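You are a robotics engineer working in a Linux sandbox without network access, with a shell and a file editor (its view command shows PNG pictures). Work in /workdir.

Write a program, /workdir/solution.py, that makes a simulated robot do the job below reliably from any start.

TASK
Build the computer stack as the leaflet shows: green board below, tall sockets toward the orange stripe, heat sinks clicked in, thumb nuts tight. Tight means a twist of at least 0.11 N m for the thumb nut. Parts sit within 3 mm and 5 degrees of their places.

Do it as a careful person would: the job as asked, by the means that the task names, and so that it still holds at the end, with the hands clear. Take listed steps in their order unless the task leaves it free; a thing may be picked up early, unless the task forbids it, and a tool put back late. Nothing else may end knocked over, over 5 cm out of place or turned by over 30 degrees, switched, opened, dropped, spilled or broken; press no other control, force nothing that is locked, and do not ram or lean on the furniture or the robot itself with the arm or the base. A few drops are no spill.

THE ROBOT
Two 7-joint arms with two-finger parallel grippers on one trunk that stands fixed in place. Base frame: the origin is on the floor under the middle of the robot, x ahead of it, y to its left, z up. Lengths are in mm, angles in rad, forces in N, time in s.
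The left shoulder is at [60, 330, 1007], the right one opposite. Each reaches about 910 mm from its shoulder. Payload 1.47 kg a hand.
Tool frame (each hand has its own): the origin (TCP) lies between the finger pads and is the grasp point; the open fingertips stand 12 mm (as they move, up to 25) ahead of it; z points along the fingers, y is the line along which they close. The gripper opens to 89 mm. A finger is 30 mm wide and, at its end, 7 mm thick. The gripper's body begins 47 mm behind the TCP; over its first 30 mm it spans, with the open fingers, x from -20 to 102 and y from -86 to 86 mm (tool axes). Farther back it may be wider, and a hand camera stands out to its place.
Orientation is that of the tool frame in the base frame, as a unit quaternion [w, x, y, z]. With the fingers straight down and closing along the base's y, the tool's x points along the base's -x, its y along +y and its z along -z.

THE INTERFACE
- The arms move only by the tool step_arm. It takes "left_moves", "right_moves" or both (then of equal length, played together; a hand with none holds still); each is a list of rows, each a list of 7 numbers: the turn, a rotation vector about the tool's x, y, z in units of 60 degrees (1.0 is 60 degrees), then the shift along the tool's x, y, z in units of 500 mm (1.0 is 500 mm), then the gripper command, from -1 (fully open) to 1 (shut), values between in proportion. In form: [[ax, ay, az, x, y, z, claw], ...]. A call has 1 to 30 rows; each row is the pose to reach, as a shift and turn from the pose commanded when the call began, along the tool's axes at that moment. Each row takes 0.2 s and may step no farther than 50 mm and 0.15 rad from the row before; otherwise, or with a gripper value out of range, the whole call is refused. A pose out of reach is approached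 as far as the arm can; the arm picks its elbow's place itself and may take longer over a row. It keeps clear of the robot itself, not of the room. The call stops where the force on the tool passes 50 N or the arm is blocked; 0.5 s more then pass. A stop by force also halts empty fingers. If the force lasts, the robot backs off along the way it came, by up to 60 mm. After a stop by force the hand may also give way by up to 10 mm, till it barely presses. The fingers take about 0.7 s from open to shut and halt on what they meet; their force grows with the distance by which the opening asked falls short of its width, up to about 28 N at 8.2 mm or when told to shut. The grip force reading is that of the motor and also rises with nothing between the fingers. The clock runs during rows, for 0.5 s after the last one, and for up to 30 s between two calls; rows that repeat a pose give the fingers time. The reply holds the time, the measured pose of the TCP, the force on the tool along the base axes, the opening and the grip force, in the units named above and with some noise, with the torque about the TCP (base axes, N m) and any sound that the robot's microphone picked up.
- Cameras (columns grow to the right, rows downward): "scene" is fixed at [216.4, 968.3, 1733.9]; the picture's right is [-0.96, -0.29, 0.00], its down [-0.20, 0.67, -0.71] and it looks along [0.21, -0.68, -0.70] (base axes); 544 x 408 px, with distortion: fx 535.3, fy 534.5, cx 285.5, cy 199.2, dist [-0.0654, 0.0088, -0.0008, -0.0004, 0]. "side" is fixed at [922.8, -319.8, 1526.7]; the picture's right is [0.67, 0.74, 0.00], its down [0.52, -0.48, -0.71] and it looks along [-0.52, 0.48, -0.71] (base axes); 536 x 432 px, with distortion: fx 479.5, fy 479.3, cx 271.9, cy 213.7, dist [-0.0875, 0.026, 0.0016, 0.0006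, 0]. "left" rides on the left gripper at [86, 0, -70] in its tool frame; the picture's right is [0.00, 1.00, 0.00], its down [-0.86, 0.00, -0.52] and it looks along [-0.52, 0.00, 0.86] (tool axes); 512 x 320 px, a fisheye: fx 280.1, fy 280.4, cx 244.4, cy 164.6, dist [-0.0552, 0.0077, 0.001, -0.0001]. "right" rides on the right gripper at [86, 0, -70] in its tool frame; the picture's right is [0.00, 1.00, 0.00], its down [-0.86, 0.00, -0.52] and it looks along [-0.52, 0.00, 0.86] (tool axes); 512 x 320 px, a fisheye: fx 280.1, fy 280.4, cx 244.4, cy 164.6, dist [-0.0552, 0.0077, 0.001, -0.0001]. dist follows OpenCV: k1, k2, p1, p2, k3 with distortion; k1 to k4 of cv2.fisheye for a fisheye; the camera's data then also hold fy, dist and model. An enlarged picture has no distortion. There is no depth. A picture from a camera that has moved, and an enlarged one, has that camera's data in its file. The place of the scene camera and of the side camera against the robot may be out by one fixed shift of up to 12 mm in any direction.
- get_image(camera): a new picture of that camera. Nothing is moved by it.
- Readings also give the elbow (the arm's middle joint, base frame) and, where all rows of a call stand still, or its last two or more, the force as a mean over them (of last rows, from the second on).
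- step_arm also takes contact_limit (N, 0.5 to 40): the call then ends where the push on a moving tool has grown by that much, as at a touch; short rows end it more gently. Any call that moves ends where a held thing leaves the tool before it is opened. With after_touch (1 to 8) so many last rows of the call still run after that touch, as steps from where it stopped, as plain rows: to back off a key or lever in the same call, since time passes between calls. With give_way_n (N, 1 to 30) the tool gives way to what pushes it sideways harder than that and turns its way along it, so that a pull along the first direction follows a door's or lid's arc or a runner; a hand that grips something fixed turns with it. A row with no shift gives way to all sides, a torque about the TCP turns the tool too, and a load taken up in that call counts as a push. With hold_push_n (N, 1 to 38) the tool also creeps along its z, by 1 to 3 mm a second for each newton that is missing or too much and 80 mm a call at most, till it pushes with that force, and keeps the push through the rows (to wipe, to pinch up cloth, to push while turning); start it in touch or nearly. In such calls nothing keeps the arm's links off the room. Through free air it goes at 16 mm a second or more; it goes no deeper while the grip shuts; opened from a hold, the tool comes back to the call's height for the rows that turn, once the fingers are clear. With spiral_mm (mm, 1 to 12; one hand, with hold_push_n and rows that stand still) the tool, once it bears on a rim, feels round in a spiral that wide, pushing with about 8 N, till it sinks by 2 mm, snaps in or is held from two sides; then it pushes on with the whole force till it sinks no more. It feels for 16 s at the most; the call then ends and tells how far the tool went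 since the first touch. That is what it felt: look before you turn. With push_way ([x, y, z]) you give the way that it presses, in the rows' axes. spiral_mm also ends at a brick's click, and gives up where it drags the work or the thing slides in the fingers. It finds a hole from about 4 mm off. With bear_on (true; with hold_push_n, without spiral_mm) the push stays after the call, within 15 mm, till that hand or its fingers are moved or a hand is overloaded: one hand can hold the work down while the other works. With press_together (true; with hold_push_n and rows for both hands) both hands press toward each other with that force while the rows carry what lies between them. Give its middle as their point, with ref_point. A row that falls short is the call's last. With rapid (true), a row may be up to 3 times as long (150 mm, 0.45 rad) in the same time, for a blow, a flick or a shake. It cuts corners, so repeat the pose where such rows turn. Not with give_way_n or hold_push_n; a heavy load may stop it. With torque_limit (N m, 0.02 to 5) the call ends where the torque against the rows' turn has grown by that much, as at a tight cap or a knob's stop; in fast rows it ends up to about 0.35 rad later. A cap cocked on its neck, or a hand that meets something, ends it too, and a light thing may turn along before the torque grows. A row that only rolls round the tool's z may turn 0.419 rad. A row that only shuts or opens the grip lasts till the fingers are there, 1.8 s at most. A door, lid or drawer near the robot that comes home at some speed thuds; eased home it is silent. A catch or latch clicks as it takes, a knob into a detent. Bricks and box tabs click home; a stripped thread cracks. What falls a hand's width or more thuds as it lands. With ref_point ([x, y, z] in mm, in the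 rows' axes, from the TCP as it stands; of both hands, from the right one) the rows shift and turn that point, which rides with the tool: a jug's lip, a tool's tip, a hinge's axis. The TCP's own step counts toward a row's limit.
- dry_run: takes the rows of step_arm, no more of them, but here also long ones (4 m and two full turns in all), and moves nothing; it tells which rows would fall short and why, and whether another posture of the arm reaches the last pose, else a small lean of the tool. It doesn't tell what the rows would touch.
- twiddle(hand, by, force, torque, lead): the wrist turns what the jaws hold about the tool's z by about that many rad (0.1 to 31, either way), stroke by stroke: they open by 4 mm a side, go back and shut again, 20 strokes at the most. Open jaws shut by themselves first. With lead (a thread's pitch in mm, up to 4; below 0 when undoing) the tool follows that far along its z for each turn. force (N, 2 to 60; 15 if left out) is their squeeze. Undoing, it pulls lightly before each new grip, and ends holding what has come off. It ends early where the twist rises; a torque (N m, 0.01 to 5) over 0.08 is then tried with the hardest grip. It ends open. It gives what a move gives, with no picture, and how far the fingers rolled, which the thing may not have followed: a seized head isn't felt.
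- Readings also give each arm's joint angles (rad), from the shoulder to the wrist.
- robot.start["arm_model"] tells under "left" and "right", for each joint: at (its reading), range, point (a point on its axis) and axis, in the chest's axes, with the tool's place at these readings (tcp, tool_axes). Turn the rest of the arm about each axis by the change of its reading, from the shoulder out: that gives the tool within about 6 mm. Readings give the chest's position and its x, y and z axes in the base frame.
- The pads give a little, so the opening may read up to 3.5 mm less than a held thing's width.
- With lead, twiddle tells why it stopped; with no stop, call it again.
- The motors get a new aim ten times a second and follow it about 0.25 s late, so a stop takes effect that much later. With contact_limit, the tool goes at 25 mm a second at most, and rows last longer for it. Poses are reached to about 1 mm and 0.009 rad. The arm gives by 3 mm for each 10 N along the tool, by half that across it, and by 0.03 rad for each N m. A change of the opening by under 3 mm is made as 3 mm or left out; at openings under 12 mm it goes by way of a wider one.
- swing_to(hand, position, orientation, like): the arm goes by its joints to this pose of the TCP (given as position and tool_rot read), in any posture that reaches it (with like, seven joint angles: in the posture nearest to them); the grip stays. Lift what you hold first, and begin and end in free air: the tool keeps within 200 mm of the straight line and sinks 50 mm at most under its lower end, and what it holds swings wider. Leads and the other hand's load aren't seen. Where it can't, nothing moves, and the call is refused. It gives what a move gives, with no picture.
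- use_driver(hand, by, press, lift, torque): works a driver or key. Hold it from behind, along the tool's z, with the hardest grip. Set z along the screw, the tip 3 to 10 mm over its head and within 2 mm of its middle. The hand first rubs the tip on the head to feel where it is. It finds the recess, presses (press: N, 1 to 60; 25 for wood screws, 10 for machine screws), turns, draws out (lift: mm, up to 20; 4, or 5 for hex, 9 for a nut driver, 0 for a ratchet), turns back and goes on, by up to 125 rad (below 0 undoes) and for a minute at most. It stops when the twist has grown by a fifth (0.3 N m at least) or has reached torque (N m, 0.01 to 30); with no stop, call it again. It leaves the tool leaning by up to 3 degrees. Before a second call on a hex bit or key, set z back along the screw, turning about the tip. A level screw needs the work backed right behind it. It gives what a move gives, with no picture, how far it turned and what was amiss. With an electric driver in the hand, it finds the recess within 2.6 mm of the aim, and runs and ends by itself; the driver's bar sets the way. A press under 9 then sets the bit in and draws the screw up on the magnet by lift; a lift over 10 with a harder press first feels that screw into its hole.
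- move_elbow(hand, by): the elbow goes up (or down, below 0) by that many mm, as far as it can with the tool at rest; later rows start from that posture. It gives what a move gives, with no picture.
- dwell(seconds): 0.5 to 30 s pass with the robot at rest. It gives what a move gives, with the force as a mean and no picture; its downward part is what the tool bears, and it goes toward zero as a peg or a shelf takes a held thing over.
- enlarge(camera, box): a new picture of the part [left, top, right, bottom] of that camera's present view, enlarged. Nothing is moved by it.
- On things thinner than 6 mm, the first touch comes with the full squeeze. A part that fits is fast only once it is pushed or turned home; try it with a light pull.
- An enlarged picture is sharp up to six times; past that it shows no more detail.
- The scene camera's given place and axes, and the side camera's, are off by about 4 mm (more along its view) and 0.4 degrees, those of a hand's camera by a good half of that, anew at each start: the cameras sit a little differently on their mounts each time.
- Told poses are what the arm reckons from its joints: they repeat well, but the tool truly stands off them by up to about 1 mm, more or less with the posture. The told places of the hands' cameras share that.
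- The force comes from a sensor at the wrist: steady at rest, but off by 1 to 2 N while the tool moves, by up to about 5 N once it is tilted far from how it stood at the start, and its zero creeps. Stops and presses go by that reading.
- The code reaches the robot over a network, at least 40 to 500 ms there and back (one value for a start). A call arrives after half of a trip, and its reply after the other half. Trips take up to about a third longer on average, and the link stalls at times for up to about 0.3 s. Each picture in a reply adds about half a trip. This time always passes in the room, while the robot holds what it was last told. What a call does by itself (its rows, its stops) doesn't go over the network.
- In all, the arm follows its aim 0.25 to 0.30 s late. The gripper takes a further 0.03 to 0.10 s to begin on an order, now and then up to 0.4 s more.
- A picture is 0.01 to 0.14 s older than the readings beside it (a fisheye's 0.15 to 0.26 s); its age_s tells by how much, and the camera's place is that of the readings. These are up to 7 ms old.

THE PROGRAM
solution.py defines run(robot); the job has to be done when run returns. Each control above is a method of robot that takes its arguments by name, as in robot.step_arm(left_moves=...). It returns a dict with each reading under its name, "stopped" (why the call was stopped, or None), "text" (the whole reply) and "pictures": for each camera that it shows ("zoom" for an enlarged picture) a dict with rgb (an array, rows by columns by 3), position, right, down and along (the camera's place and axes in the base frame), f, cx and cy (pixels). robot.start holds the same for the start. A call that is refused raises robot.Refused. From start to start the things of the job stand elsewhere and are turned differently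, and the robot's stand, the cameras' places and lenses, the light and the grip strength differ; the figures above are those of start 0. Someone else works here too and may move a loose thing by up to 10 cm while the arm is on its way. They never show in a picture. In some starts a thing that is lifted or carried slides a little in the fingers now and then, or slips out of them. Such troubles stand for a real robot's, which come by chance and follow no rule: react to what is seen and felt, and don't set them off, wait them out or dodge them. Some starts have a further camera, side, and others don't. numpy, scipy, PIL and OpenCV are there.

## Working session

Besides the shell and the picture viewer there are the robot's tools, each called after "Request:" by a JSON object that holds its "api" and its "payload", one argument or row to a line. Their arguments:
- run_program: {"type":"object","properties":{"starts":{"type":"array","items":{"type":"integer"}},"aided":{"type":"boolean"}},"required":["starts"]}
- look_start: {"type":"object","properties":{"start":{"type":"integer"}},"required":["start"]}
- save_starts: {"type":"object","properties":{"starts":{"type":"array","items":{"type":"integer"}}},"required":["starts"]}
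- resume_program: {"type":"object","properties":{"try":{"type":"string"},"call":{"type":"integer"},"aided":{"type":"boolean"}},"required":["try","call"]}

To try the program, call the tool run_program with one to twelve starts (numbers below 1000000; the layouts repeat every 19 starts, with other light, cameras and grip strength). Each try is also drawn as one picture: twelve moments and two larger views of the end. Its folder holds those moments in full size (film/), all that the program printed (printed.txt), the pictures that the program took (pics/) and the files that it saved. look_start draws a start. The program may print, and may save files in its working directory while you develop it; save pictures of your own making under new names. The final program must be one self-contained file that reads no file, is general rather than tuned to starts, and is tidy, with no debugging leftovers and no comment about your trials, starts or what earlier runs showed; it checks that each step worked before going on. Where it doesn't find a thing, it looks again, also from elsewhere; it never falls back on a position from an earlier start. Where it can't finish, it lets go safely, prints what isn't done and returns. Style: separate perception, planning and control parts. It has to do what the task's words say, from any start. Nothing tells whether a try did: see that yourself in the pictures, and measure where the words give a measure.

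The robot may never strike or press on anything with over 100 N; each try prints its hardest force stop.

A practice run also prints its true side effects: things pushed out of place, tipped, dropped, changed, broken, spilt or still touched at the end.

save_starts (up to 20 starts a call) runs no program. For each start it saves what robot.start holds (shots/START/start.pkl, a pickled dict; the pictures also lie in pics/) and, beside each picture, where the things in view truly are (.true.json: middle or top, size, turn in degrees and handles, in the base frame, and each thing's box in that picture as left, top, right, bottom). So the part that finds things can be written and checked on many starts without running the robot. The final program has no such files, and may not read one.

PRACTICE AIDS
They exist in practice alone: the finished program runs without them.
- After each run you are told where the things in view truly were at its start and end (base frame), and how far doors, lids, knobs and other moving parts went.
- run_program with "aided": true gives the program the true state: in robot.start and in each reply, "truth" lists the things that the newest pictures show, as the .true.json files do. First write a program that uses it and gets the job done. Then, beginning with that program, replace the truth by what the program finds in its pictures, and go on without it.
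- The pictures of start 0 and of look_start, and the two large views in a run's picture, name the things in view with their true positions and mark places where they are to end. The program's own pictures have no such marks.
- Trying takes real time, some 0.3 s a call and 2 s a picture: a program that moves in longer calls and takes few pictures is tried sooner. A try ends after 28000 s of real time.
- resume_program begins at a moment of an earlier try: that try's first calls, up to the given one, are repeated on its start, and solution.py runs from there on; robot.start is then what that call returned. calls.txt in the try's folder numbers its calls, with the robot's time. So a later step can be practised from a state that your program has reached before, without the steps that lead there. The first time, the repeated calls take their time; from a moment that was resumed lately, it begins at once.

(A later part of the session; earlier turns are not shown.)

```bash
cd /workdir && cat src/f_control.py src/g_job.py
```

```text
# ======================================================================================
# Control: one arm with its gripper and camera
# ======================================================================================

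class Trouble(Exception):
    """A step did not work."""


class Arm:
    def __init__(self, robot, side):
        self.robot, self.side = robot, side
        self.claw = -1.0
        self.load = None    # the held part as a thing in the tool frame
        self.heard = set()
        self.read(robot.start)
        self.model = ArmModel(robot.start, side)
        self.lens = Picture(robot.start["pictures"][side])
        self.camera = inverse(self.tool) @ self.lens.told
        self.mount = np.eye(4)
        self.calibrated = False

    def read(self, reply):
        w, x, y, z = reply[f"{self.side}_tool_rot"]
        self.tool = make_pose(reply[f"{self.side}_position"],
                              Rotation.from_quat([x, y, z, w]).as_rotvec())
        self.opening = reply[f"{self.side}_width"]
        self.twist = reply[f"{self.side}_torque"][2]
        self.joints = np.array(reply[f"{self.side}_joint angles"])
        self.heard.update(re.findall(r"\w+", str(reply.get("heard") or "")))
        return reply

    def play(self, poses, **options):
        """Runs through poses given in the base frame; tells why it stopped, if it did."""
        steps = [inverse(self.tool) @ pose for pose in poses]
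        rows = [[*(turn_of(step) / (np.pi / 3)), *(step[:3, 3] / 500), self.claw] for step in steps]
        moves = {f"{self.side}_moves": np.array(rows).tolist()}
        return self.read(self.robot.step_arm(**moves, **options))["stopped"]

    def move(self, target, stride=35.0, **options):
        """Goes in a straight line, turning the way that the wrist allows."""
        for _ in range(6):
            poses = self.model.path(self.tool, self.joints, target, stride)
            if len(poses) <= 18:
                return self.play(poses + ([] if options else [target]), **options)
            stop = self.play(poses[:18], **options)
            if stop:
                return stop
        return "the arm does not get there"

    def go(self, target, stride=35.0, **options):
        """A move through free air, which has to arrive."""
        if np.less(gap(self.tool, target), (0.7, 0.01)).all():
            return
        for _ in range(3):
            stop = self.move(target, stride, **options)
            if stop:
                raise Trouble(stop)
            if np.less(gap(self.tool, target), (3.5, 0.03)).all():
                return
        raise Trouble("the arm does not get there")

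    def settle(self, target, points=((0, 0, 0),), tolerance=0.3):
        """Corrects the pose until these points of the tool are in place, seen from above.

        The joints ignore very small steps, so each correction goes up a little and comes back.
        """
        for attempt in range(8):
            error = apply(self.tool, points) - apply(target, points)
            off = np.linalg.norm(error[:, :2], axis=1).max()
            if off < tolerance + 0.04 * attempt and np.abs(error[:, 2]).max() < 1:
                return
            step, share = inverse(self.tool) @ target, 1.0 if np.abs(error).max() > 1.3 else 0.6
            aim = self.tool @ make_pose(step[:3, 3] * share, turn_of(step) * share)
            stop = self.play([raised(aim, 3)] * 2 + [aim] * 2)
            if stop:
                raise Trouble(stop)

    def lower(self, target, limit, stride=2.0):
        """Goes to a pose, or till it touches something; tells whether it touched."""
        return bool(self.move(target, stride, contact_limit=limit))

    def press(self, force, way, stride):
        """Pushes slowly down, till the force has grown by this much or the way is gone."""
        count = int(np.ceil(way / stride))
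        self.play([raised(self.tool, -stride * (row + 1)) for row in range(count)], contact_limit=force)

    @property
    def load_pose(self):
        return self.tool @ self.load.pose

    def hold(self, kind, pose):
        """Notes that the fingers hold a part at this pose of the base frame."""
        self.load = Thing(kind, inverse(self.tool) @ pose)

    def shift_load_along_sight(self, rise):
        """Corrects the held part's height; where it shows in the picture stays the same."""
        kind, pose = self.load.kind, self.load_pose
        sight = apply(pose, kind.shape.middle()) - (self.tool @ self.camera @ self.mount)[:3, 3]
        self.hold(kind, shifted(pose, sight * rise / sight[2]))

    def open_to(self, opening):
        self.load = None
        self.claw = float(np.clip(1 - 2 * opening / FULL_OPENING, -1, 1))
        self.play([self.tool] * 2)

    def shut(self):
        self.claw = 1.0
        self.play([self.tool] * 3)

    def twiddle(self, **arguments):
        reply = self.read(self.robot.twiddle(hand=self.side, **arguments))
        self.claw = float(np.clip(1 - 2 * self.opening / FULL_OPENING, -1, 1))
        return reply

    def body(self):
        """The shapes that ride on the tool."""
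        return [(hand_shape(round(self.opening)), np.eye(4))] + ([self.load.solid] if self.load else [])

    def picture(self, data, with_load):
        body = self.body() if with_load else self.body()[:1]
        return Picture(data, self.mount, [(shape, self.tool @ pose) for shape, pose in body])

    def look(self):
        return self.picture(self.robot.get_image(camera=self.side)["pictures"][self.side], True)

    def look_at(self, points, with_load=True):
        """An enlarged picture that holds these points, as far as they are in view."""
        pixels = self.lens.project(points, self.tool @ self.camera @ self.mount)
        size = np.array([self.lens.width, self.lens.height])
        low = np.clip(np.floor(pixels.min(axis=0)), 0, size - 40)
        high = np.clip(np.ceil(pixels.max(axis=0)), low + 40, size)
        reply = self.robot.enlarge(camera=self.side, box=[int(v) for v in (*low, *high)])
        return self.picture(reply["pictures"]["zoom"], with_load)


# ======================================================================================
# Control: getting about and looking round
# ======================================================================================

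BENCH_GUESSES = (740.0, 715.0, 765.0, 690.0, 790.0)
VANTAGE_HEIGHT = 320.0


class Crew:
    """Both arms, of which one is at work over the bench while the other is parked."""

    def __init__(self, robot):
        self.arm, self.idle = Arm(robot, "right"), Arm(robot, "left")
        self.scene = Scene(BENCH_GUESSES[0], leaflet_steps())
        self.planner = Planner(self.scene)
        self.rounds = itertools.count()

    def models(self):
        return [self.arm.model, self.idle.model]

    def travel(self, target):
        """Goes over all that stands on the bench, and comes down with care."""
        arm = self.arm
        if gap(arm.tool, target)[1] > 0.1 or flat_distance(arm.tool, target) > 3:
            for pose in self.planner.route(arm.model, arm.tool, arm.joints, target, arm.body()):
                arm.go(pose)
        if target[2, 3] < arm.tool[2, 3] - 5:
            arm.go(target, stride=10, contact_limit=8)
        arm.go(target)

    def park(self):
        self.travel(parking(self.arm.side, self.scene.bench + VANTAGE_HEIGHT))

    def change_hands(self):
        self.park()
        self.arm, self.idle = self.idle, self.arm

    def use(self, model):
        if model is not self.arm.model:
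            self.change_hands()

    def use_arm_for(self, point):
        """Keeps the arm that is at work, unless it hardly reaches a point and the other does better."""
        self.use(max(self.models(), key=lambda model: min(model.spare_reach(tool_down(*point, 0)), 20)))

    def overviews(self):
        """Goes from one vantage to the next for as long as the caller wants more."""
        scene, unknown = self.scene, self.scene.leaflet is None
        scene.overviews = []
        for vantage in vantages(self.arm.side, scene.bench + VANTAGE_HEIGHT, next(self.rounds)):
            self.travel(vantage)
            scene.overviews.append(Overview(self.arm.look(), scene.bench))
            if len(scene.overviews) == 3 or (unknown and len(scene.overviews) < 3):
                sheet = find_leaflet(scene.overviews)
                scene.leaflet = sheet.pose if sheet.score > 0.01 else None
            yield scene.overviews[-1]

    def close_up(self, spot, reach):
        return self.arm.look_at(spot + np.pad(ring(reach, 8), ((0, 0), (0, 1))))

    def find_stack(self, view, heights):
        scene = self.scene
        known = [] if scene.leaflet is None else [(LEAFLET, scene.leaflet)]
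        marks = [step.kind for step in scene.builds()[-1] if step.kind in BOARDS and scene.base is not None]
        for spot in (spot for kind in (BASE_PLATE, *marks)[::-1] for spot in view.spots(kind, 3, known)):
            pose = recognise_stack(self.close_up(spot, BASE_PLATE.span), scene, spot, heights)
            if pose is not None:
                return pose
        return None

    def find_all(self, view, kind, hints):
        """Looks closer at the likely spots of a view till no thing of a kind is lacking."""
        scene = self.scene
        if scene.lacks(kind) <= 0:
            return
        if kind in STANDS:
            known = scene.solids(but=scene.things)
            spots = [*hints, *(spot for mark in STANDS[kind] for spot in view.spots(mark, 1, known))]
        else:
            stands = [thing for thing in scene.things if thing.kind in STANDS and kind.hue is not None]
            spots = view.spots(kind, scene.lacks(kind) + 2, scene.solids(but=stands))
        for spot in spots:
            thing = recognise(self.close_up(spot, kind.span), scene, kind, spot)
            if thing and all(flat_distance(thing.pose, t.pose) > 10 for t in scene.of_kind(kind)):
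                scene.things.append(thing)
            if scene.lacks(kind) <= 0:
                return

    def first_look(self):
        """Finds the leaflet and the base, and with the base the height of the bench."""
        scene = self.scene
        scene.base = None
        for view in self.overviews():
            if scene.base is None:
                scene.base = self.find_stack(view, BENCH_GUESSES)
            if scene.base is not None and len(scene.overviews) >= 3:
                scene.bench = scene.base[2, 3]
                return
        raise Trouble("the base is nowhere to be seen")

    def refind_stack(self):
        for view in self.overviews():
            pose = self.find_stack(view, [self.scene.bench])
            if pose is not None:
                centre = view.picture.drop(pose[:3, 3], self.scene.bench)
                self.scene.base = flat_pose(*centre, yaw_of(pose))
                return
        raise Trouble("the stack is nowhere to be seen")

    def survey(self):
        """Finds the stands, and the upright parts that are still to be fitted."""
        scene, kinds = self.scene, (*BOARDS, *STANDS, THUMB_NUT, BRASS_SLEEVE, HEAT_SINK)
        hints = {kind: [thing.pose[:3, 3] for thing in scene.of_kind(kind)] for kind in kinds}
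        scene.things = []
        for view in self.overviews():
            for kind in kinds:
                self.find_all(view, kind, hints[kind])
            missing = {kind for kind in kinds if scene.lacks(kind) > 0}
            if missing <= set(STANDS) and len(scene.overviews) >= 3:
                return

    def find_stray(self, kind, first_spot):
        """Looks from all sides at each likely place for a part that has fallen."""
        scene, searched = self.scene, []
        marked = [view.spots(kind, 4, scene.lookalikes(kind)) for view in scene.overviews]
        for spot in (first_spot, *spots_by_votes(marked)[:6], scene.base[:3, 3]):
            if any(np.linalg.norm((spot - other)[:2]) < STRAY_REACH / 2 for other in searched):
                continue
            searched.append(spot)
            spot, pictures = np.array([*spot[:2], scene.bench + 15]), []
            self.use_arm_for(spot)
            self.calibrate()
            for view in self.planner.views_round(self.arm.model, spot, STRAY_VIEWS):
                self.travel(view)
                pictures.append(self.close_up(spot, STRAY_REACH + kind.span - kind.spread))
            stray = recognise_stray(pictures, scene, kind, spot) if len(pictures) > 1 else None
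            if stray:
                scene.things.append(stray)
                return measure_neighbours(pictures, scene, stray)

    def sight_base(self, radius=6.0):
        """Measures the base from where the hand is; tells whether it is still about there."""
        scene = self.scene
        picture = self.arm.look_at(apply(scene.base, BASE.corners(radius)))
        pose = measure_base(picture, scene, radius)
        if pose is not None:
            scene.base = pose
        return pose is not None

    def overlook(self, step):
        """Brings the camera over a step's seat, and finds the stack anew if it has moved."""
        for again in (False, True):
            if again:
                self.refind_stack()
            self.use_arm_for(self.scene.seat(step)[:3, 3])
            self.travel(self.planner.overlook(self.arm.model, step))
            if self.sight_base(12.0):
                return
        raise Trouble("the stack cannot be made out")

    def feel_bench(self):
        """Touches the base plate, whose height the pictures tell only roughly."""
        arm, scene = self.arm, self.scene
        arm.open_to(PLATE_TOUCH.width)
        self.travel(raised(self.planner.plate_touch(arm.model), 75))
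        fit = glimpse_stack(arm.look_at(apply(scene.base, BASE.corners(12))), scene)
        if fit is None:
            raise Trouble("the base is not where it was")
        scene.base = flat_pose(*fit[:3, 3], yaw_of(fit))
        tool = self.planner.plate_touch(arm.model)
        if arm.lower(raised(tool, 9), 4, stride=10) or not arm.lower(raised(tool, -8), 3, stride=1):
            raise Trouble("the base plate is not where it seems to be")
        scene.base = raised(scene.base, arm.tool[2, 3] - tool[2, 3])
        scene.bench = scene.base[2, 3]
        arm.go(raised(tool, 75))
        arm.open_to(FULL_OPENING)

    def calibrate(self):
        """Finds how the hand's camera sits on its mount, from views of the stack all round."""
        arm, scene, pictures = self.arm, self.scene, []
        views = self.planner.views_round(arm.model, scene.base[:3, 3], CALIBRATION_VIEWS)
        if arm.calibrated or len(views) < 3:
            return
        for view in views:
            self.travel(view)
            pictures.append(arm.look_at(apply(scene.base, BASE.corners(10))))
        found = fit_mount(pictures, scene)
        if found is None:
            raise Trouble("the views of the base do not agree")
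        scene.base, arm.mount = found[0], arm.mount @ found[1]
        arm.calibrated = True

    def get_ready(self):
        self.first_look()
        self.use_arm_for(self.scene.base[:3, 3])
        self.feel_bench()
        self.calibrate()
        self.survey()


# ======================================================================================
# Control: taking and fitting the parts
# ======================================================================================

NUDGES = ((0, 0), (0, 0), (1.3, 0), (-1.3, 0), (0, 1.3), (0, -1.3))
THREAD_PITCH, NUT_TORQUE, NUT_PROOF = 0.8, 0.15, 0.135
ATTEMPTS = 7


class Builder(Crew):

    def take(self, transfer):
        """Picks a part up; it is then the arm's load."""
        self.use(transfer.model)
        self.calibrate()
        arm, scene, thing, grip = self.arm, self.scene, transfer.thing, transfer.grip
        shape = thing.kind.shape
        self.planner.tried.append(thing.pose @ transfer.hold)
        arm.open_to(grip.width + grip.play)
        self.travel(backed(thing.pose @ transfer.hold, HOVER))
        pose = measure(arm.look_at(apply(thing.pose, shape.corners(10))), scene, thing, 10.0)
        if pose is None:
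            raise Trouble(f"the {thing.kind.name} is not where it was")
        thing.pose = pose
        tool = pose @ transfer.hold
        arm.go(backed(tool, HOVER))
        if arm.lower(tool, 5, stride=10):
            raise Trouble(f"the fingers met something on the way to the {thing.kind.name}")
        arm.settle(tool, tolerance=0.5)
        arm.shut()
        if abs(arm.opening - grip.width) > (0.4 * grip.width if thing.astray else 2.5):
            raise Trouble(f"the fingers did not close on the {thing.kind.name}")
        picture = arm.look_at(apply(pose, shape.corners(3)))
        slack = LOOSE if thing.astray else ON_LEVEL
        arm.hold(thing.kind, fit_pose([picture], shape, pose, slack, scene.solids(but=[thing]), 1.5).pose)
        scene.things.remove(thing)
        arm.heard.clear()
        arm.go(raised(arm.tool, 16), stride=4)

    def check_load(self):
        """Measures how the part sits in the fingers now; gives the tool in the part's frame."""
        arm, kind, pose = self.arm, self.arm.load.kind, None
        if arm.opening > EMPTY_OPENING:
            picture = arm.look_at(apply(arm.load_pose, kind.shape.corners(8)), with_load=False)
            pose = measure_held(picture, kind.shape, arm.tool, arm.load_pose, self.scene.solids())
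        if pose is None:
            raise Trouble("the part is no longer where it was in the fingers")
        arm.hold(kind, pose)
        return inverse(arm.load.pose)

    def load_height(self, goal):
        return self.arm.load_pose[2, 3] - goal[2, 3]

    def carrying(self):
        """The transfer that is under way, as the part sits in the fingers now."""
        arm = self.arm
        grip = Pinch((0, 0, 0), (), round(arm.opening))
        return Transfer(0.0, arm.model, Thing(arm.load.kind, arm.load_pose), grip, inverse(arm.load.pose))

    def choose(self, goals):
        """The best of these goals for the part in the hand."""
        transfer = self.planner.redirect(self.carrying(), goals)
        if transfer is None:
            raise Trouble("the part cannot be brought there as it is held")
        self.planner.tried.append(transfer.goal @ transfer.hold)
        return transfer.goal

    def sight_seat(self, step, goal):
        """The goal as it shows from here; None if the stack is no longer there."""
        scene, before = self.scene, self.scene.base
        if not self.sight_base():
            return None
        turn = yaw_of(inverse(before) @ goal)
        turn = min(step.kind.like_turns(), key=lambda like: abs(wrap(like - turn)))
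        seat = scene.seat(step)
        if step.kind is HEAT_SINK:
            board = raised(seat, -DIE_TOP)
            picture = self.arm.look_at(apply(board, BOARD.corners(3)))
            seat = raised(refined(picture, BOARD, board, [(BASE, scene.base)]), DIE_TOP)
        return seat @ flat_pose(0, 0, 0, turn)

    def insert(self, step, goal):
        """Brings the held part into its mouth and down as far as it goes lightly."""
        arm, depth = self.arm, step.mouth - step.seat[2]
        points = step.kind.shape.corners()[::2] if step.kind.period else [(0, 0, 0)]
        self.planner.tried.append(goal @ inverse(arm.load.pose))
        for nudge in NUDGES:
            self.travel(raised(goal, depth + 20) @ inverse(arm.load.pose))
            hold = self.check_load()
            goal = self.sight_seat(step, goal)
            if goal is None:
                self.refind_stack()
                goal = self.choose(self.planner.seats(step))
                continue
            aim = shifted(goal @ hold, arm.tool[:3, :2] @ nudge * (1, 1, 0))
            arm.go(raised(aim, depth + 8), stride=10)
            arm.lower(raised(aim, depth + 2.5), 6)
            arm.settle(raised(aim, depth + 2.5), apply(arm.load.pose, points))
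            arm.lower(raised(aim, -2), 6)
            if self.load_height(goal) > step.lands + 1:
                arm.press(7, 4.0, stride=0.4)
                arm.lower(raised(arm.tool, -2 - self.load_height(goal)), 4)
            self.check_load()
            if self.load_height(goal) < step.lands + step.leeway:
                return
            if abs(self.load_height(goal) - depth) < 4:
                arm.shift_load_along_sight(depth - self.load_height(goal))
        raise Trouble(f"the {step.name} does not go in")

    def put_down(self):
        """Sets the held part on a bare place of the bench."""
        arm = self.arm
        tool = self.choose(self.planner.places(self.carrying())) @ inverse(arm.load.pose)
        self.travel(raised(tool, 40))
        if not arm.lower(raised(tool, 10), 3):
            arm.lower(raised(tool, -5), 2.5, stride=1)
        self.let_go()

    def let_go(self):
        self.arm.open_to(min(self.arm.opening + 10, FULL_OPENING))
        self.arm.go(backed(self.arm.tool, HOVER), stride=15)

    def see_on_seat(self, step):
        """The pose of the step's part, if it is in line with its seat."""
        if not self.sight_base():
            return None
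        corners = step.kind.shape.corners(5)
        points = apply(self.scene.seat(step), np.concatenate([corners, corners + (0, 0, 8)]))
        return measure_on_seat(self.arm.look_at(points), self.scene, step)

    def seen_height(self, step):
        """How far the step's part stands over its seat; infinite if it is not there."""
        pose = self.see_on_seat(step)
        return np.inf if pose is None else pose[2, 3] - self.scene.seat(step)[2, 3]

    def click(self, step):
        """Presses a heat sink home with the shut fingers."""
        arm, seat = self.arm, self.scene.seat(step)
        top = tool_down(*seat[:2, 3], seat[2, 3] + SINK_HEIGHT + fingertip(0), yaw_of(arm.tool))
        arm.go(raised(top, 20))
        arm.shut()
        for force in (24, 32):
            if "snap" not in arm.heard:
                arm.settle(raised(top, 6), tolerance=0.8)
                arm.lower(raised(top, -2), 3, stride=1)
                arm.press(force, 0.6 * force, stride=0.7)
        arm.move(raised(arm.tool, 30), stride=10)
        arm.open_to(SINK_WIDTH + 10)
        arm.go(raised(top, HOVER))
        if "snap" not in arm.heard:
            raise Trouble(f"the {step.name} did not click")

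    def centre_on_nut(self, step):
        """Puts the open fingers round the nut, with the wrist half way; gives the nut's height."""
        arm = self.arm
        outward = heading_of(arm.model, self.scene.seat(step)[:3, 3])
        arm.go(tool_down(*arm.tool[:3, 3], outward))
        nut = self.see_on_seat(step)
        if nut is None:
            raise Trouble("the nut is not on its stud")
        tool = flat_pose(*nut[:3, 3]) @ grasp_pose(THUMB_NUT.grips[0], outward, 0.0)
        if arm.tool[2, 3] > tool[2, 3] + 5:
            arm.go(raised(tool, 12))
            arm.lower(tool, 5)
        arm.settle(tool, tolerance=0.4)
        return nut[2, 3] - self.scene.seat(step)[2, 3]

    def twist_borne(self):
        """Turns the nut on in small steps, and gives the greatest twist that it stood."""
        arm, most = self.arm, 0.0
        rest = arm.twist
        arm.shut()
        for _ in range(10):
            arm.play([arm.tool @ make_pose(turn=(0, 0, 0.07))])
            most = max(most, arm.twist - rest)
            if most >= NUT_TORQUE:
                break
        arm.open_to(NUT_WIDTH + 10)
        return most

    def tighten(self, step):
        """Turns the nut down its stud till it is tight."""
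        arm = self.arm
        if arm.load is None:
            arm.open_to(NUT_WIDTH + 10)
            self.centre_on_nut(step)
        arm.load = None
        for _ in range(8):
            stop = arm.twiddle(by=13.5, lead=THREAD_PITCH, torque=NUT_TORQUE)["stopped"]
            if stop and "torque asked" not in stop:
                raise Trouble(stop)
            height = self.centre_on_nut(step)
            if height < (1.5 if stop else 0.9) and self.twist_borne() >= NUT_PROOF:
                return
        raise Trouble("the nut does not get tight")

    def bring(self, step):
        """Gets a part into the step's seat; one that lies badly is set down somewhere better first."""
        for _ in range(6):
            transfer = self.planner.next_transfer(step, self.models())
            if transfer is None:
                raise Trouble(f"no {step.kind.name} can be taken")
            self.take(transfer)
            if transfer.goal is not None:
                return self.insert(step, transfer.goal)
            self.put_down()
            self.look_for_parts(step.kind, apply(self.arm.tool, (0, 0, HOVER + 20)))
        raise Trouble(f"the {step.kind.name} does not come to stand upright")

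    def secure(self, step):
        """Makes the part in the seat fast, lets go of it and checks that it is home."""
        if step.kind is THUMB_NUT:
            self.tighten(step)
        if self.arm.load or step.kind is THUMB_NUT:
            self.let_go()
        if step.kind is HEAT_SINK and self.seen_height(step) < step.lands + step.leeway:
            self.click(step)
        if self.seen_height(step) > step.leeway:
            raise Trouble(f"the {step.name} is not on its seat")

    def free_hand(self):
        """Gets the hand empty and up."""
        arm = self.arm
        if arm.load and arm.opening > EMPTY_OPENING:
            self.put_down()
        else:
            self.let_go()
        self.travel(raised(arm.tool, 30))

    def look_for_parts(self, kind, last_spot):
        """Surveys the bench, and searches for a fallen part if one of this kind is lacking."""
        self.arm.open_to(FULL_OPENING)
        self.survey()
        if self.scene.lacks(kind) > 0:
            self.find_stray(kind, last_spot)

    def take_stock(self, step):
        """Looks at all anew after a mishap; tells whether the step's part is in its seat."""
        scene, last_spot = self.scene, self.arm.tool[:3, 3]
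        self.free_hand()
        self.arm.open_to(FULL_OPENING)
        self.overlook(step)
        if self.seen_height(step) < step.lands + step.leeway:
            return True
        self.look_for_parts(step.kind, last_spot)
        for thing in scene.of_kind(step.kind):
            if in_seat(scene, step, thing.pose):
                scene.things.remove(thing)
                self.overlook(step)
                return True
        return False

    def do_step(self, step, again):
        if not (again and self.take_stock(step)):
            self.bring(step)
        self.secure(step)


# ======================================================================================
# The job
# ======================================================================================

def persist(robot, name, action, attempts=ATTEMPTS):
    """Runs an action till it works, telling it whether it has failed before; tells whether it did."""
    for attempt in range(attempts):
        try:
            action(attempt > 0)
            return True
        except (Trouble, robot.Refused) as trouble:
            print(f"{name}: {trouble}")
    return False


def build(robot, builder):
    scene = builder.scene
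    builder.change_hands()
    if not persist(robot, "getting ready", lambda again: builder.get_ready()):
        return
    while scene.to_do:
        step, builder.planner.tried = scene.to_do[0], []
        if not persist(robot, step.name, functools.partial(builder.do_step, step)):
            persist(robot, "letting go", lambda again: builder.free_hand(), 3)
            return
        scene.fitted.append(scene.to_do.pop(0))


def run(robot):
    builder = Builder(robot)
    build(robot, builder)
    persist(robot, "parking", lambda again: builder.park(), 2)
    if builder.scene.to_do:
        print("Not done:", ", ".join(step.name for step in builder.scene.to_do))
```

```bash
cd /workdir && cat src/d_scene.py src/d_stray.py
```

```text
# ======================================================================================
# Perception: what is known of the scene
# ======================================================================================

ON_LEVEL = (3.0, 0.02, 0.002, 0.05)     # slack of a thing that rests at a known height
UNSURE = (3.0, 4.0, 0.03, 0.05)         # of one whose height is in question
IN_LINE = (0.4, 3.0, 0.02, 0.01)        # of one that its seat guides
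LOOSE = (3.0, 3.0, 0.12, 0.12)          # of one that lies anyhow


@dataclass(eq=False)
class Thing:
    """A thing on the bench; it is astray unless it stands upright on the bench or on a stand."""
    kind: Kind
    pose: np.ndarray
    astray: bool = False

    @property
    def solid(self):
        return self.kind.shape, self.pose


class Scene:
    """The bench, the stack as far as it is built, and the things round it."""

    def __init__(self, bench, steps):
        self.bench = bench
        self.base = None
        self.leaflet = None
        self.fitted, self.to_do = [], list(steps)
        self.things = []
        self.overviews = []

    def seat(self, step):
        return self.base @ make_pose(step.seat)

    def of_kind(self, kind):
        return [thing for thing in self.things if thing.kind is kind]

    def lacks(self, kind):
        """How many things of a kind are not accounted for."""
        wanted = 1 if kind in STANDS else sum(step.kind is kind for step in self.to_do)
        return wanted - len(self.of_kind(kind))

    def builds(self):
        """The steps that the stack may show: without the one in hand, or with it."""
        return [self.fitted, self.fitted + self.to_do[:1]]

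    def solids(self, but=()):
        """All that stands on the bench, as placed shapes."""
        solids = [thing.solid for thing in self.things if thing not in but]
        solids += [(PEGS, holder.pose) for holder in self.of_kind(PEG_HOLDER) if holder not in but]
        if self.base is not None:
            solids += [(BASE, self.base), *seated(self.fitted, self.base)]
        if self.leaflet is not None:
            solids.append((LEAFLET, self.leaflet))
        return solids

    def lookalikes(self, kind):
        """The placed shapes that are known and might be taken for a part of this kind."""
        solids = [thing.solid for thing in self.of_kind(kind)]
        solids += seated([step for step in self.fitted if step.kind is kind], self.base)
        return solids + ([] if self.leaflet is None else [(LEAFLET, self.leaflet)])

    def levels(self, point):
        """The heights at which a thing may rest; first that of the surface at this point."""
        stands = [thing for thing in self.things if thing.kind in STANDS]
        under = [self.bench + stand.kind.shape.bounds()[1][2] for stand in stands
                 if covers(*stand.solid, point)]
        levels = [*under, self.bench, self.bench + HOLDER_TOP, self.bench + REST_TOP]
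        return list(dict.fromkeys(levels))

    def room(self, points):
        """How far the bench is bare round each of these points, as seen from above."""
        return np.max([view.room(points) for view in self.overviews], axis=0)

    def spots_between(self):
        """A grid of places between the known things, and so surely on the bench."""
        corners = np.concatenate([apply(pose, shape.corners())[:, :2] for shape, pose in self.solids()])
        axes = [np.arange(low, high, 20.0) for low, high in zip(corners.min(axis=0), corners.max(axis=0))]
        grid = np.array(list(itertools.product(*axes, [self.bench])))
        return grid[Delaunay(corners).find_simplex(grid[:, :2]) >= 0]


def seated(steps, base):
    return [(step.kind.shape, base @ make_pose(step.seat)) for step in steps]


def stack_shape(steps):
    shape = base_shape()
    for step in steps:
        shape.add(step.kind.shape, step.seat)
    return shape


def covers(shape, pose, point):
    """Whether a point lies over a placed shape's outline."""
    low, high = shape.bounds()
    local = apply(inverse(pose), point)
    return ((local > low) & (local < high))[:2].all()


def all_turns(shape, period):
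    """Turns in steps that move a shape's rim by about 3 mm."""
    count = max(1, round(period * shape.radius() / 3.5))
    return np.arange(count) * period / count


def resting(picture, shape, point, level, lie=np.eye(4)):
    """The pose in which a shape at this level has its middle on the line of sight to a point."""
    pose = raised(lie, level)
    middle = apply(pose, shape.middle())
    return shifted(pose, picture.drop(point, middle[2]) - middle)


def on_level(picture, shape, pose, level, hiders):
    """The fit of an upright shape that shows where this pose does, but stands at this level."""
    guess = resting(picture, shape, apply(pose, shape.middle()), level, flat_pose(0, 0, 0, yaw_of(pose)))
    return fit_pose([picture], shape, guess, ON_LEVEL, hiders, reach=1.5)


def recognise(picture, scene, kind, spot):
    """The upright thing of this kind that a picture shows near a spot, if there is one."""
    hiders = scene.solids(but=[thing for thing in scene.things if thing.kind in STANDS])
    levels = [scene.bench] if kind in STANDS else scene.levels(spot)
    guesses = [resting(picture, kind.shape, spot, level) for level in levels]
    fit = match(picture, kind.shape, guesses, kind.spread, all_turns(kind.shape, kind.period), ON_LEVEL,
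                hiders, good=0.75)
    under = scene.levels(fit.pose[:3, 3])[0]
    if kind not in STANDS and abs(under - fit.pose[2, 3]) > 1:
        fit = max(fit, on_level(picture, kind.shape, fit.pose, under, hiders), key=lambda f: f.score)
    if fit.score > (0.5 if kind in STANDS else 0.65) and has_colour(picture, kind, fit.pose):
        return Thing(kind, fit.pose)
    return None


def match_stack(picture, scene, guesses, radius, turns, slack):
    """The best fit of the stack, with the steps that it shows."""
    fits = []
    for steps in scene.builds():
        fits.append((match(picture, stack_shape(steps), guesses, radius, turns, slack, good=0.55), steps))
        if fits[-1][0].score > 0.75:
            break
    return max(fits, key=lambda pair: pair[0].score)


def recognise_stack(picture, scene, spot, heights):
    """The pose of the base, if a picture shows the stack near a spot."""
    guesses = [resting(picture, BASE, spot, height) for height in heights]
    fit, steps = match_stack(picture, scene, guesses, BASE_PLATE.spread, all_turns(BASE, 2 * np.pi),
                             (3.0, 4.0, 0.002, 0.05))
    for pose in (fit.pose, turned(fit.pose, (0, 0, np.pi))):
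        if fit.score > 0.42 and (steps or has_colour(picture, BASE_PLATE, pose)):
            return pose
    return None


def measure(picture, scene, thing, radius):
    """The pose of a thing from near by; None if it is no longer about where it was."""
    kind, shape, hiders = thing.kind, thing.kind.shape, scene.solids(but=[thing])
    if thing.astray:
        fit = fit_pose([picture], shape, thing.pose, (0.5, 0.5, 0.02, 0.02), hiders, reach=1.5)
        return fit.pose if fit.score > 0.4 else None
    turns = np.linspace(-0.15, 0.15, 7) if kind.period else (0.0,)
    fit = match(picture, shape, [thing.pose], radius, turns, UNSURE, hiders)
    twins = [other for other in BOARDS if other is not kind and other.shape is shape]
    if fit.score < 0.6 or any(has_colour(picture, twin, fit.pose) for twin in twins):
        return None
    level = min(scene.levels(fit.pose[:3, 3]), key=lambda height: abs(height - fit.pose[2, 3]))
    if abs(level - fit.pose[2, 3]) > 4.5 or tilt_of(fit.pose) > 0.06:
        return fit.pose
    flat = on_level(picture, shape, fit.pose, level, hiders)
    return flat.pose if flat.score > 0.7 * fit.score else fit.pose


def measure_base(picture, scene, radius):
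    """The pose of the base from near by; None if the stack is no longer about where it was."""
    stack, steps = match_stack(picture, scene, [scene.base], radius, np.linspace(-0.1, 0.1, 7),
                               (3.0, 1.0, 0.002, 0.05))
    if stack.score < 0.42:
        return None
    top = apply(stack.pose, (0, 0, STANDOFF_TOP))
    guess = flat_pose(*picture.drop(top, scene.bench + STANDOFF_TOP)[:2], scene.bench, yaw_of(stack.pose))
    return refined(picture, BASE, guess, seated(steps, guess))


def refined(picture, shape, guess, hiders):
    """The pose of a level piece of the stack, which has only a little play in it."""
    fit = fit_pose([picture], shape, guess, (0.7, 0.02, 0.002, 0.015), hiders, reach=1.2)
    return flat_pose(*fit.pose[:2, 3], guess[2, 3], yaw_of(fit.pose)) if fit.score > 0.5 else guess


def measure_held(picture, shape, tool, expected, hiders):
    """The pose of a part in the fingers; None if it is not there."""
    fit = fit_pose([picture], shape, expected, (1.0, 0.02, 0.02, 0.02), hiders, reach=1.5)
    if fit.score > 0.75 and gap(fit.pose, expected)[0] < 0.8:
        return fit.pose
    guesses = [raised(expected, -sunk) for sunk in (0, 3, 6, 9)]
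    guesses += [turned(expected, pitch * tool[:3, 1]) for pitch in (0.12, -0.12, 0.24, -0.24)]
    slid = match(picture, shape, guesses, 8.0, np.linspace(-0.1, 0.1, 5), LOOSE, hiders)
    return slid.pose if slid.score > 0.65 else None


def measure_on_seat(picture, scene, step):
    """The pose of a part that is in line with its seat; None if there is no such part."""
    seat = scene.seat(step)
    others = [(BASE, scene.base), *seated(scene.fitted, scene.base)]
    best, shape = Fit(seat, 0.0), step.kind.shape
    heights = np.arange(0, step.mouth - step.seat[2] + 1, 2.5)
    fits = itertools.chain((fit_pose([picture], shape, raised(seat, h), IN_LINE, others, 2.0) for h in heights),
                           (match(picture, shape, [raised(seat, h)], 2.5, (0.0,), IN_LINE, others) for h in heights[:3]))
    for fit in fits:
        if fit.score > best.score + 0.05 and flat_distance(fit.pose, seat) < 2.0:
            best = fit
        if best.score > 0.8:
            break
    return best.pose if best.score > 0.58 and tilt_of(best.pose) < 0.07 else None


def in_seat(scene, step, pose):
    """Whether a part at this pose has landed in the step's seat."""
    x, y, z = (inverse(scene.seat(step)) @ pose)[:3, 3]
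    if step.kind is BRASS_SLEEVE and pose[2, 2] < 0:
        return in_seat(scene, step, pose @ make_pose((0, 0, SLEEVE_HEIGHT), (np.pi, 0, 0)))
    return np.hypot(x, y) < 2 and z < step.lands + step.leeway and tilt_of(pose) < 0.1


def glimpse_stack(picture, scene):
    """The pose of the base as a camera tells it whose mount is not yet known."""
    fit, _ = match_stack(picture, scene, [scene.base], 12.0, np.linspace(-0.06, 0.06, 5), UNSURE)
    return fit.pose if fit.score > 0.45 else None


def fit_mount(pictures, scene):
    """The pose of the base and the camera's correction that bring all the views to agree."""
    middle = make_pose(stack_shape(scene.fitted).edges[:, 0].mean(axis=0))
    glimpses = [(picture.pose, glimpse_stack(picture, scene)) for picture in pictures]
    sightings = [(camera, pose @ middle) for camera, pose in glimpses if pose is not None]

    def poses(values):
        return scene.base @ flat_pose(*values[:2], 0, values[2]), make_pose(values[3:6], values[6:])

    def errors(values):
        base, mount = poses(values)
        rows = [values[3:6] / 2.0, values[6:] / 0.004]
        for camera, seen in sightings:
            pose = camera @ mount @ inverse(camera) @ seen
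            shift, sight = (pose - base @ middle)[:3, 3], unit(pose[:3, 3] - camera[:3, 3])
            rows += [(shift - 0.7 * sight * (shift @ sight)) / 0.35,
                     turn_of(pose @ inverse(base)) / (0.008, 0.008, 0.003)]
        return np.concatenate(rows)

    result = least_squares(errors, np.zeros(9), loss="soft_l1", f_scale=2.0, x_scale="jac")
    agreeing = np.abs(result.fun[6:].reshape(-1, 6)).max(axis=1, initial=0) < 5
    return poses(result.x) if agreeing.sum() >= max(3, len(sightings) - 1) else None


# ======================================================================================
# Perception: parts that have fallen and lie anyhow
# ======================================================================================

STRAY_REACH, STRAY_HEIGHT = 60.0, 100.0
SINK_LIES = ((np.eye(4), np.pi / 2),
             (make_pose((0, 0, SINK_WIDTH / 2), (0, np.pi / 2, 0)), 2 * np.pi),
             (make_pose((0, 0, SINK_HEIGHT), (np.pi, 0, 0)), np.pi / 2))


def spots_by_votes(lists):
    """The spots of several views' lists, those first that most views put early in theirs."""
    spots = np.array([spot for spots in lists for spot in spots]).reshape(-1, 3)
    weights = np.array([1 / (rank + 1) for spots in lists for rank in range(len(spots))])
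    ranked = []
    while len(spots):
        near = np.linalg.norm(spots[:, None] - spots, axis=2) < STRAY_REACH / 2
        group = near[np.argmax(near @ weights)]
        ranked.append(spots[group].mean(axis=0))
        spots, weights = spots[~group], weights[~group]
    return ranked


class ColourEvidence:
    """What pictures say for or against a part's painted face being at a point."""

    def __init__(self, pictures, scene, kind):
        self.pictures, self.maps = pictures, []
        grey = np.median([view.grey for view in scene.overviews], axis=0)
        for picture in pictures:
            hue, chroma, _ = tint(cv2.GaussianBlur(picture.rgb, (0, 0), 1), grey)
            likeness = np.exp(-(hue_gap(hue, kind.hue) / 20) ** 2) * np.clip(chroma * 8 - 0.8, 0, 1)
            votes = (1.5 * likeness - 0.5) * ~picture.covered(picture.hand)
            known = picture.covered(scene.lookalikes(kind))
            votes = np.where(known, np.minimum(votes, 0), votes).astype(np.float32)
            self.maps.append(np.pad(votes[1:-1, 1:-1], 1))

    def at(self, points):
        """The votes of each picture for a table of points."""
        return [picture.sample(votes, picture.project(points))
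                for picture, votes in zip(self.pictures, self.maps)]

    def score(self, kind, middles, turns):
        """The votes for poses of a part, by the area that its painted faces take in the pictures."""
        rotations = turns.as_matrix().transpose(0, 2, 1)
        points = (kind.paint[:, 0] - kind.shape.middle()) @ rotations + middles[:, None]
        normals = kind.paint[:, 1] @ rotations
        return sum((votes * np.maximum((normals * unit(picture.eye - points)).sum(axis=2), 0)).sum(axis=1)
                   for picture, votes in zip(self.pictures, self.at(points)))


def poses_by_colour(pictures, scene, kind, spot):
    """Poses that cover much of the part's colour in all pictures, found by a swarm of climbers."""
    evidence, random = ColourEvidence(pictures, scene, kind), np.random.default_rng(0)
    shape, middle = kind.shape, kind.shape.middle()
    corners = np.concatenate(shape.pieces()) - middle
    points = random.uniform((-STRAY_REACH, -STRAY_REACH, 0), (STRAY_REACH, STRAY_REACH, STRAY_HEIGHT),
                            (300, 300, 3)) + (*spot[:2], scene.bench)
    votes = sum(evidence.at(points)).ravel()
    seeds = points.reshape(-1, 3)[np.argsort(-votes)[:150]]
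    middles = random.choice(seeds, 4000) + random.normal(0, shape.radius() / 5, (4000, 3))
    turns = Rotation.random(4000, random)

    def score(middles, turns):
        lowest = middles[:, 2] + (turns.as_matrix()[:, 2] @ corners.T).min(axis=1)
        return evidence.score(kind, middles, turns) - 3 * np.maximum(scene.bench - 1 - lowest, 0)

    scores = score(middles, turns)
    for step, count in zip(np.geomspace(0.4, 0.03, 70), np.geomspace(800, 100, 70)):
        keep = np.argsort(-scores)[:int(count)]
        middles, turns, scores = middles[keep], turns[keep], scores[keep]
        moved = middles + random.normal(0, step * shape.radius() / 2.5, middles.shape)
        spun = Rotation.from_rotvec(random.normal(0, step * 0.7, middles.shape)) * turns
        better = score(moved, spun) > scores
        middles[better], turns[better] = moved[better], spun[better]
        scores = score(middles, turns)
    poses = []
    for index in np.argsort(-scores):
        pose = make_pose(middles[index], turns[index].as_rotvec()) @ make_pose(-middle)
        if scores[index] > max(0.5 * scores.max(), 0) and not any(alike(kind, pose, p) for p in poses):
            poses.append(pose)
    return poses[:10]


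def alike(kind, first, second):
    """Whether two poses of a part come to about the same."""
    marks = kind.shape.corners() * ((1, 1, 1) if kind.period else (0, 0, 1))
    return np.linalg.norm(apply(first, marks) - apply(second, marks), axis=1).max() < kind.shape.radius() / 6


def poses_of_sink(picture, scene, spot):
    """Poses in which a heat sink, lying on any of its faces, matches a picture."""
    hiders, levels = scene.lookalikes(HEAT_SINK), scene.levels(spot)
    if flat_distance(make_pose(spot), scene.base) < STRAY_REACH + BASE.radius():
        levels += [scene.seat(step)[2, 3] + 5 for step in scene.fitted if step.kind in BOARDS][-1:]
    return [match(picture, SINK, [resting(picture, SINK, spot, level, lie)], STRAY_REACH,
                  all_turns(SINK, period), LOOSE, hiders).pose
            for (lie, period), level in itertools.product(SINK_LIES, levels)]


def recognise_stray(pictures, scene, kind, spot):
    """The part of this kind that several pictures show near a spot, in any pose, if there is one."""
    if kind is HEAT_SINK:
        poses = [pose for picture in pictures[:2] for pose in poses_of_sink(picture, scene, spot)]
    else:
        poses = poses_by_colour(pictures, scene, kind, spot)
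    known = [apply(pose, shape.middle()) for shape, pose in scene.lookalikes(kind)]
    best = Fit(None, 0.5)
    for pose in poses:
        for reach in (4.0, 2.0):
            fit = fit_pose(pictures, kind.shape, pose, LOOSE, scene.solids(), reach)
            pose = fit.pose
        middle = apply(pose, kind.shape.middle())
        if fit.score > best.score and all(np.linalg.norm(middle - other) > 8 for other in known):
            best = fit
    return None if best.pose is None else Thing(kind, best.pose, astray=True)


def measure_neighbours(pictures, scene, stray):
    """Corrects the poses of the things round a stray part from the pictures that show it."""
    for thing in scene.things:
        if not thing.astray and flat_distance(thing.pose, stray.pose) < 40 + thing.kind.shape.radius():
            fit = fit_pose(pictures, thing.kind.shape, thing.pose, ON_LEVEL, scene.solids(but=[thing]), 3.0)
            thing.pose = fit.pose if fit.score > 0.6 else thing.pose
```

```bash
cd /workdir && cat dev/debug.py dev/build.sh dev/e10.py dev/mc.py dev/tr.sh dev/nth.py
```

```text
# ---------------- development only ----------------
import traceback, time as _time, pickle as _pickle
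np.set_printoptions(precision=2,suppress=True,linewidth=200)
_T=open('trace.txt','w'); _S={'n':0,'t':0,'depth':0}
def pp(pose): return '%s%s'%(pose[:3,3],np.degrees(Rotation.from_matrix(pose[:3,:3]).as_euler('xyz')))
def TR(*a): print('%4d %6.1f'%(_S['n'],_S['t']),*a,file=_T,flush=True)
class _Robot:
    def __init__(s,r): s._r=r; s.start=r.start; s.Refused=r.Refused
    def __getattr__(s,k):
        def f(**a):
            r=getattr(s._r,k)(**a); _S['n']+=1; _S['t']=r.get('t',_S['t'])
            side=a.get('hand') or ('left' if 'left_moves' in a else 'right' if 'right_moves' in a else None)
            if side:
                _S['elbow']=min(_S.get('elbow',9999),r[side+'_elbow'][2])
                o={x:(np.round(y,2).tolist() if x=='push_way' else y) for x,y in a.items() if not x.endswith('_moves') and x!='hand'}
                ex={x:y for x,y in r.items() if not x.startswith(('left','right','chest','stopped')) and x not in('text','truth','pictures','t')}
                TR('   ' if (o or ex or r['stopped']) else '   .',side[0],k[:4],len(a.get(side+'_moves',())),o or '',np.array(r[side+'_position']),'F',np.array(r[side+'_ft_force']),'Tz',r[side+'_torque'][2],'w',r[side+'_width'],'q7 %.1f e%.0f'%(r[side+'_joint angles'][6],r[side+'_elbow'][2]),(r['stopped'] or '').replace('the force on the tool changed by as much as was asked','TOUCH').split('; the commanded')[0],ex or '')
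            return r
        return f
def _name(x):
    for k in('BASE','BOARD','SINK','SLEEVE','NUT','HOLDER','REST'):
        if globals()[k] is x: return k
    return 'STACK'
def _wrapfit(name):
    g=globals()[name]
    def f(pic,shape,guess,*a,**k):
        _S['depth']+=1; t0=_time.process_time()
        try: r=g(pic,shape,guess,*a,**k)
        finally: _S['depth']-=1
        if not _S['depth'] and r.score>0.3:
            g0=guess[0] if isinstance(guess,list) else guess
            TR('  ',name,_name(shape),'%.2f'%r.score,pp(r.pose),'d',r.pose[:3,3]-g0[:3,3],'%.1fs'%(_time.process_time()-t0))
        return r
    globals()[name]=f
_wrapfit('match'); _wrapfit('fit_pose')
def _wrapm(cls,name,show=lambda s,a,r:''):
    if not hasattr(cls,name): return
    g=getattr(cls,name)
    def f(s,*a,**k):
        TR('>',name,*[getattr(x,'name','') for x in a])
        try: r=g(s,*a,**k)
        except Trouble as e: TR('!!',name,e); raise
        x=show(s,a,r)
        if x: TR('<',name,x)
        return r
    setattr(cls,name,f)
def _tr(s,a,r): return 'None' if r is None else '%s cost %.1f tip %s at %s -> %s'%('L' if r.model.shoulder[1]>0 else 'R',r.cost,getattr(r.grip,'tip',None) or r.grip.point,pp(r.thing.pose@r.hold),'' if r.goal is None else pp(r.goal@r.hold))
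for _n in('next_transfer','redirect'): _wrapm(Planner,_n,_tr)
for _n in('first_look','refind_stack','bring','secure','take','insert','click','tighten','put_down','take_stock','free_hand','change_hands','overlook','look_for_parts'): _wrapm(Builder,_n)
_fm=fit_mount
def fit_mount(*a):
    r=_fm(*a); TR('< mount',r and pp(r[0])+pp(r[1])); return r
_wrapm(Builder,'find_stray')
_wrapm(Builder,'feel_bench',lambda s,a,r:'%.1f'%s.scene.bench)
_wrapm(Builder,'survey',lambda s,a,r:'; '.join('%s %s'%(t.kind.name[:6],t.pose[:3,3].round()) for t in s.scene.things))
_wrapm(Builder,'check_load',lambda s,a,r:pp(s.arm.load.pose))
_wrapm(Builder,'seen_height',lambda s,a,r:'%.1f'%r)
for _n in('twist_borne','centre_on_nut'): _wrapm(Builder,_n,lambda s,a,r:'%.2f'%r)
_lh=Builder.load_height
def _load_height(s,goal):
    t=pp(inverse(goal)@s.arm.load_pose)
    if t!=_S.get('lh'): TR('   load in goal',t)
    _S['lh']=t; return _lh(s,goal)
Builder.load_height=_load_height
_run=run
def run(robot):
    try: _run(_Robot(robot))
    except Exception:
        TR(traceback.format_exc()); print(traceback.format_exc()[-600:])
    print('elbow',_S.get('elbow'))
def resumed(robot,layout):
    st=dict(_pickle.load(open(f'/workdir/shots/{layout}/start.pkl','rb'))); am=st['arm_model']
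    st.update(robot.start); st['arm_model']=robot.start.get('arm_model',am)
    st['pictures']={s:robot.get_image(camera=s)['pictures'][s] for s in('left','right')}
    r=_Robot(robot); r.start=st; return r

def _dump(name,obj):
    ids={id(v):k for k,v in globals().items() if isinstance(v,(Kind,Shape)) or (isinstance(v,type) and v.__module__==Kind.__module__)}
    class P(_pickle.Pickler):
        def persistent_id(s,o): return ids.get(id(o))
    with open(name,'wb') as f: P(f).dump(obj)
def _load(name):
    class U(_pickle.Unpickler):
        def persistent_load(s,k): return globals()[k]
    return U(open(name,'rb')).load()
def _light(scene):
    import copy
    sc=copy.copy(scene); sc.overviews=[(v.picture,v.bench) for v in scene.overviews]; return sc
_rs=recognise_stray
def recognise_stray(pictures,scene,kind,spot):
    _dump('stray_%d.pkl'%_S['n'],(pictures,_light(scene),kind,spot)); t0=_time.process_time()
    _S['depth']+=1
    try: r=_rs(pictures,scene,kind,spot)
    finally: _S['depth']-=1
    TR('   stray',kind.name,spot,r and pp(r.pose),'%.1fs'%(_time.process_time()-t0)); return r
_ds=Builder.do_step
def _do_step(s,step,again):
    _dump('state_%d.pkl'%_S['n'],({k:v for k,v in vars(s.scene).items() if k!='overviews'},[(a.side,a.mount,a.calibrated,a.claw,a.load) for a in (s.arm,s.idle)]))
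    return _ds(s,step,again)
Builder.do_step=_do_step
def restore(robot,layout,path):
    robot=resumed(robot,layout); B=Builder(robot); sc,arms=_load(path); vars(B.scene).update(sc)
    if arms[0][0]!=B.arm.side: B.arm,B.idle=B.idle,B.arm
    for a,v in zip((B.arm,B.idle),arms): _,a.mount,a.calibrated,a.claw,a.load=v
    return robot,B
#!/bin/sh
# build.sh [final]
cd /workdir
if [ "$1" = final ]; then cat src/*.py > solution.py; else cat src/*.py dev/debug.py $1 > solution.py; fi
python3 -c "compile(open('solution.py').read(),'s','exec')"
def run(robot):
  try:
    robot=resumed(robot,43%19); B=Builder(robot); B.arm,B.idle=B.idle,B.arm
    sc=B.scene; sc.bench=740.7; sc.base=flat_pose(427.07,32.4,740.7,np.radians(26.64))
    B.arm.mount=make_pose((0.05,-1.11,0.12),np.radians((0.13,-0.04,0.01))); B.arm.calibrated=True; B.arm.claw=1.0
    print(persist(robot,'x',lambda again:B.do_step(sc.to_do[0],True),2))
  except Exception: print(traceback.format_exc()[-900:])
# Monte Carlo of fallen sleeves / nuts on the holder: is there a grasp?
exec(open('/workdir/dev/plan.py').read().split("if __name__")[0])
rng=np.random.default_rng(1); kind={'s':BRASS_SLEEVE,'n':THUMB_NUT}[sys.argv[1]]; res=[]
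for trial in range(int(sys.argv[2])):
    sc,M=true_scene(trial%19); P=Planner(sc); H=sc.of_kind(PEG_HOLDER)[0].pose
    mine=sc.of_kind(kind); peg=mine[rng.integers(4)].pose
    sc.things=[t for t in sc.things if t.kind not in (kind,BRASS_SLEEVE,GREEN_BOARD)]
    while True:
        a=rng.uniform(0,2*np.pi); r=kind.shape.bounds()[1][0]
        pose=flat_pose(*(peg[:2,3]+rng.normal(0,15,2)),748+r,a)@make_pose(turn=(0,np.pi/2,0))@make_pose(turn=(0,0,rng.uniform(0,7)))@make_pose(-kind.shape.middle())
        if covers(HOLDER,H,apply(pose,kind.shape.middle())) and min(clearance((kind.shape,pose),o) for o in sc.solids())>-0.1: break
    t=Thing(kind,pose,True); sc.things.append(t); t0=time.time()
    r=P.relay([t],M)
    res.append('--' if r is None else '%.0f%s'%(r.cost,'T' if r.grip.axes is THROUGH else ''))
print(*res,'%.1fs'%(time.time()-t0))
#!/bin/bash
# tr.sh RUN FROM TO : trace lines of calls FROM..TO without plain moves (add -a for all)
f=$(ls -d /workdir/runs/$1*/ | head -1)trace.txt
awk -v a=${2:-0} -v b=${3:-99999} '$1>=a && $1<=b' $f | { if [ "$4" = -a ]; then cat; else grep -v '    \. '; fi; } | sed 's/  */ /g; s/\[ /[/g; s/ \]/]/g' | cut -c1-${W:-230}
import glob,re
def nth(run,call):
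    d=glob.glob(f'/workdir/runs/{run}*')[0]
    calls=[l.split() for l in open(d+'/calls.txt')]
    k=sum(1 for c in calls if c and c[0].isdigit() and int(c[0])<=call and c[3] in('enlarge','get_image'))
    fs=sorted(glob.glob(d+'/pics/*.png'),key=lambda f:int(re.findall(r'/(\d+)_',f)[-1]))
    return [f for f in fs if not f.split('/')[-1].startswith('000')][k-1]
```

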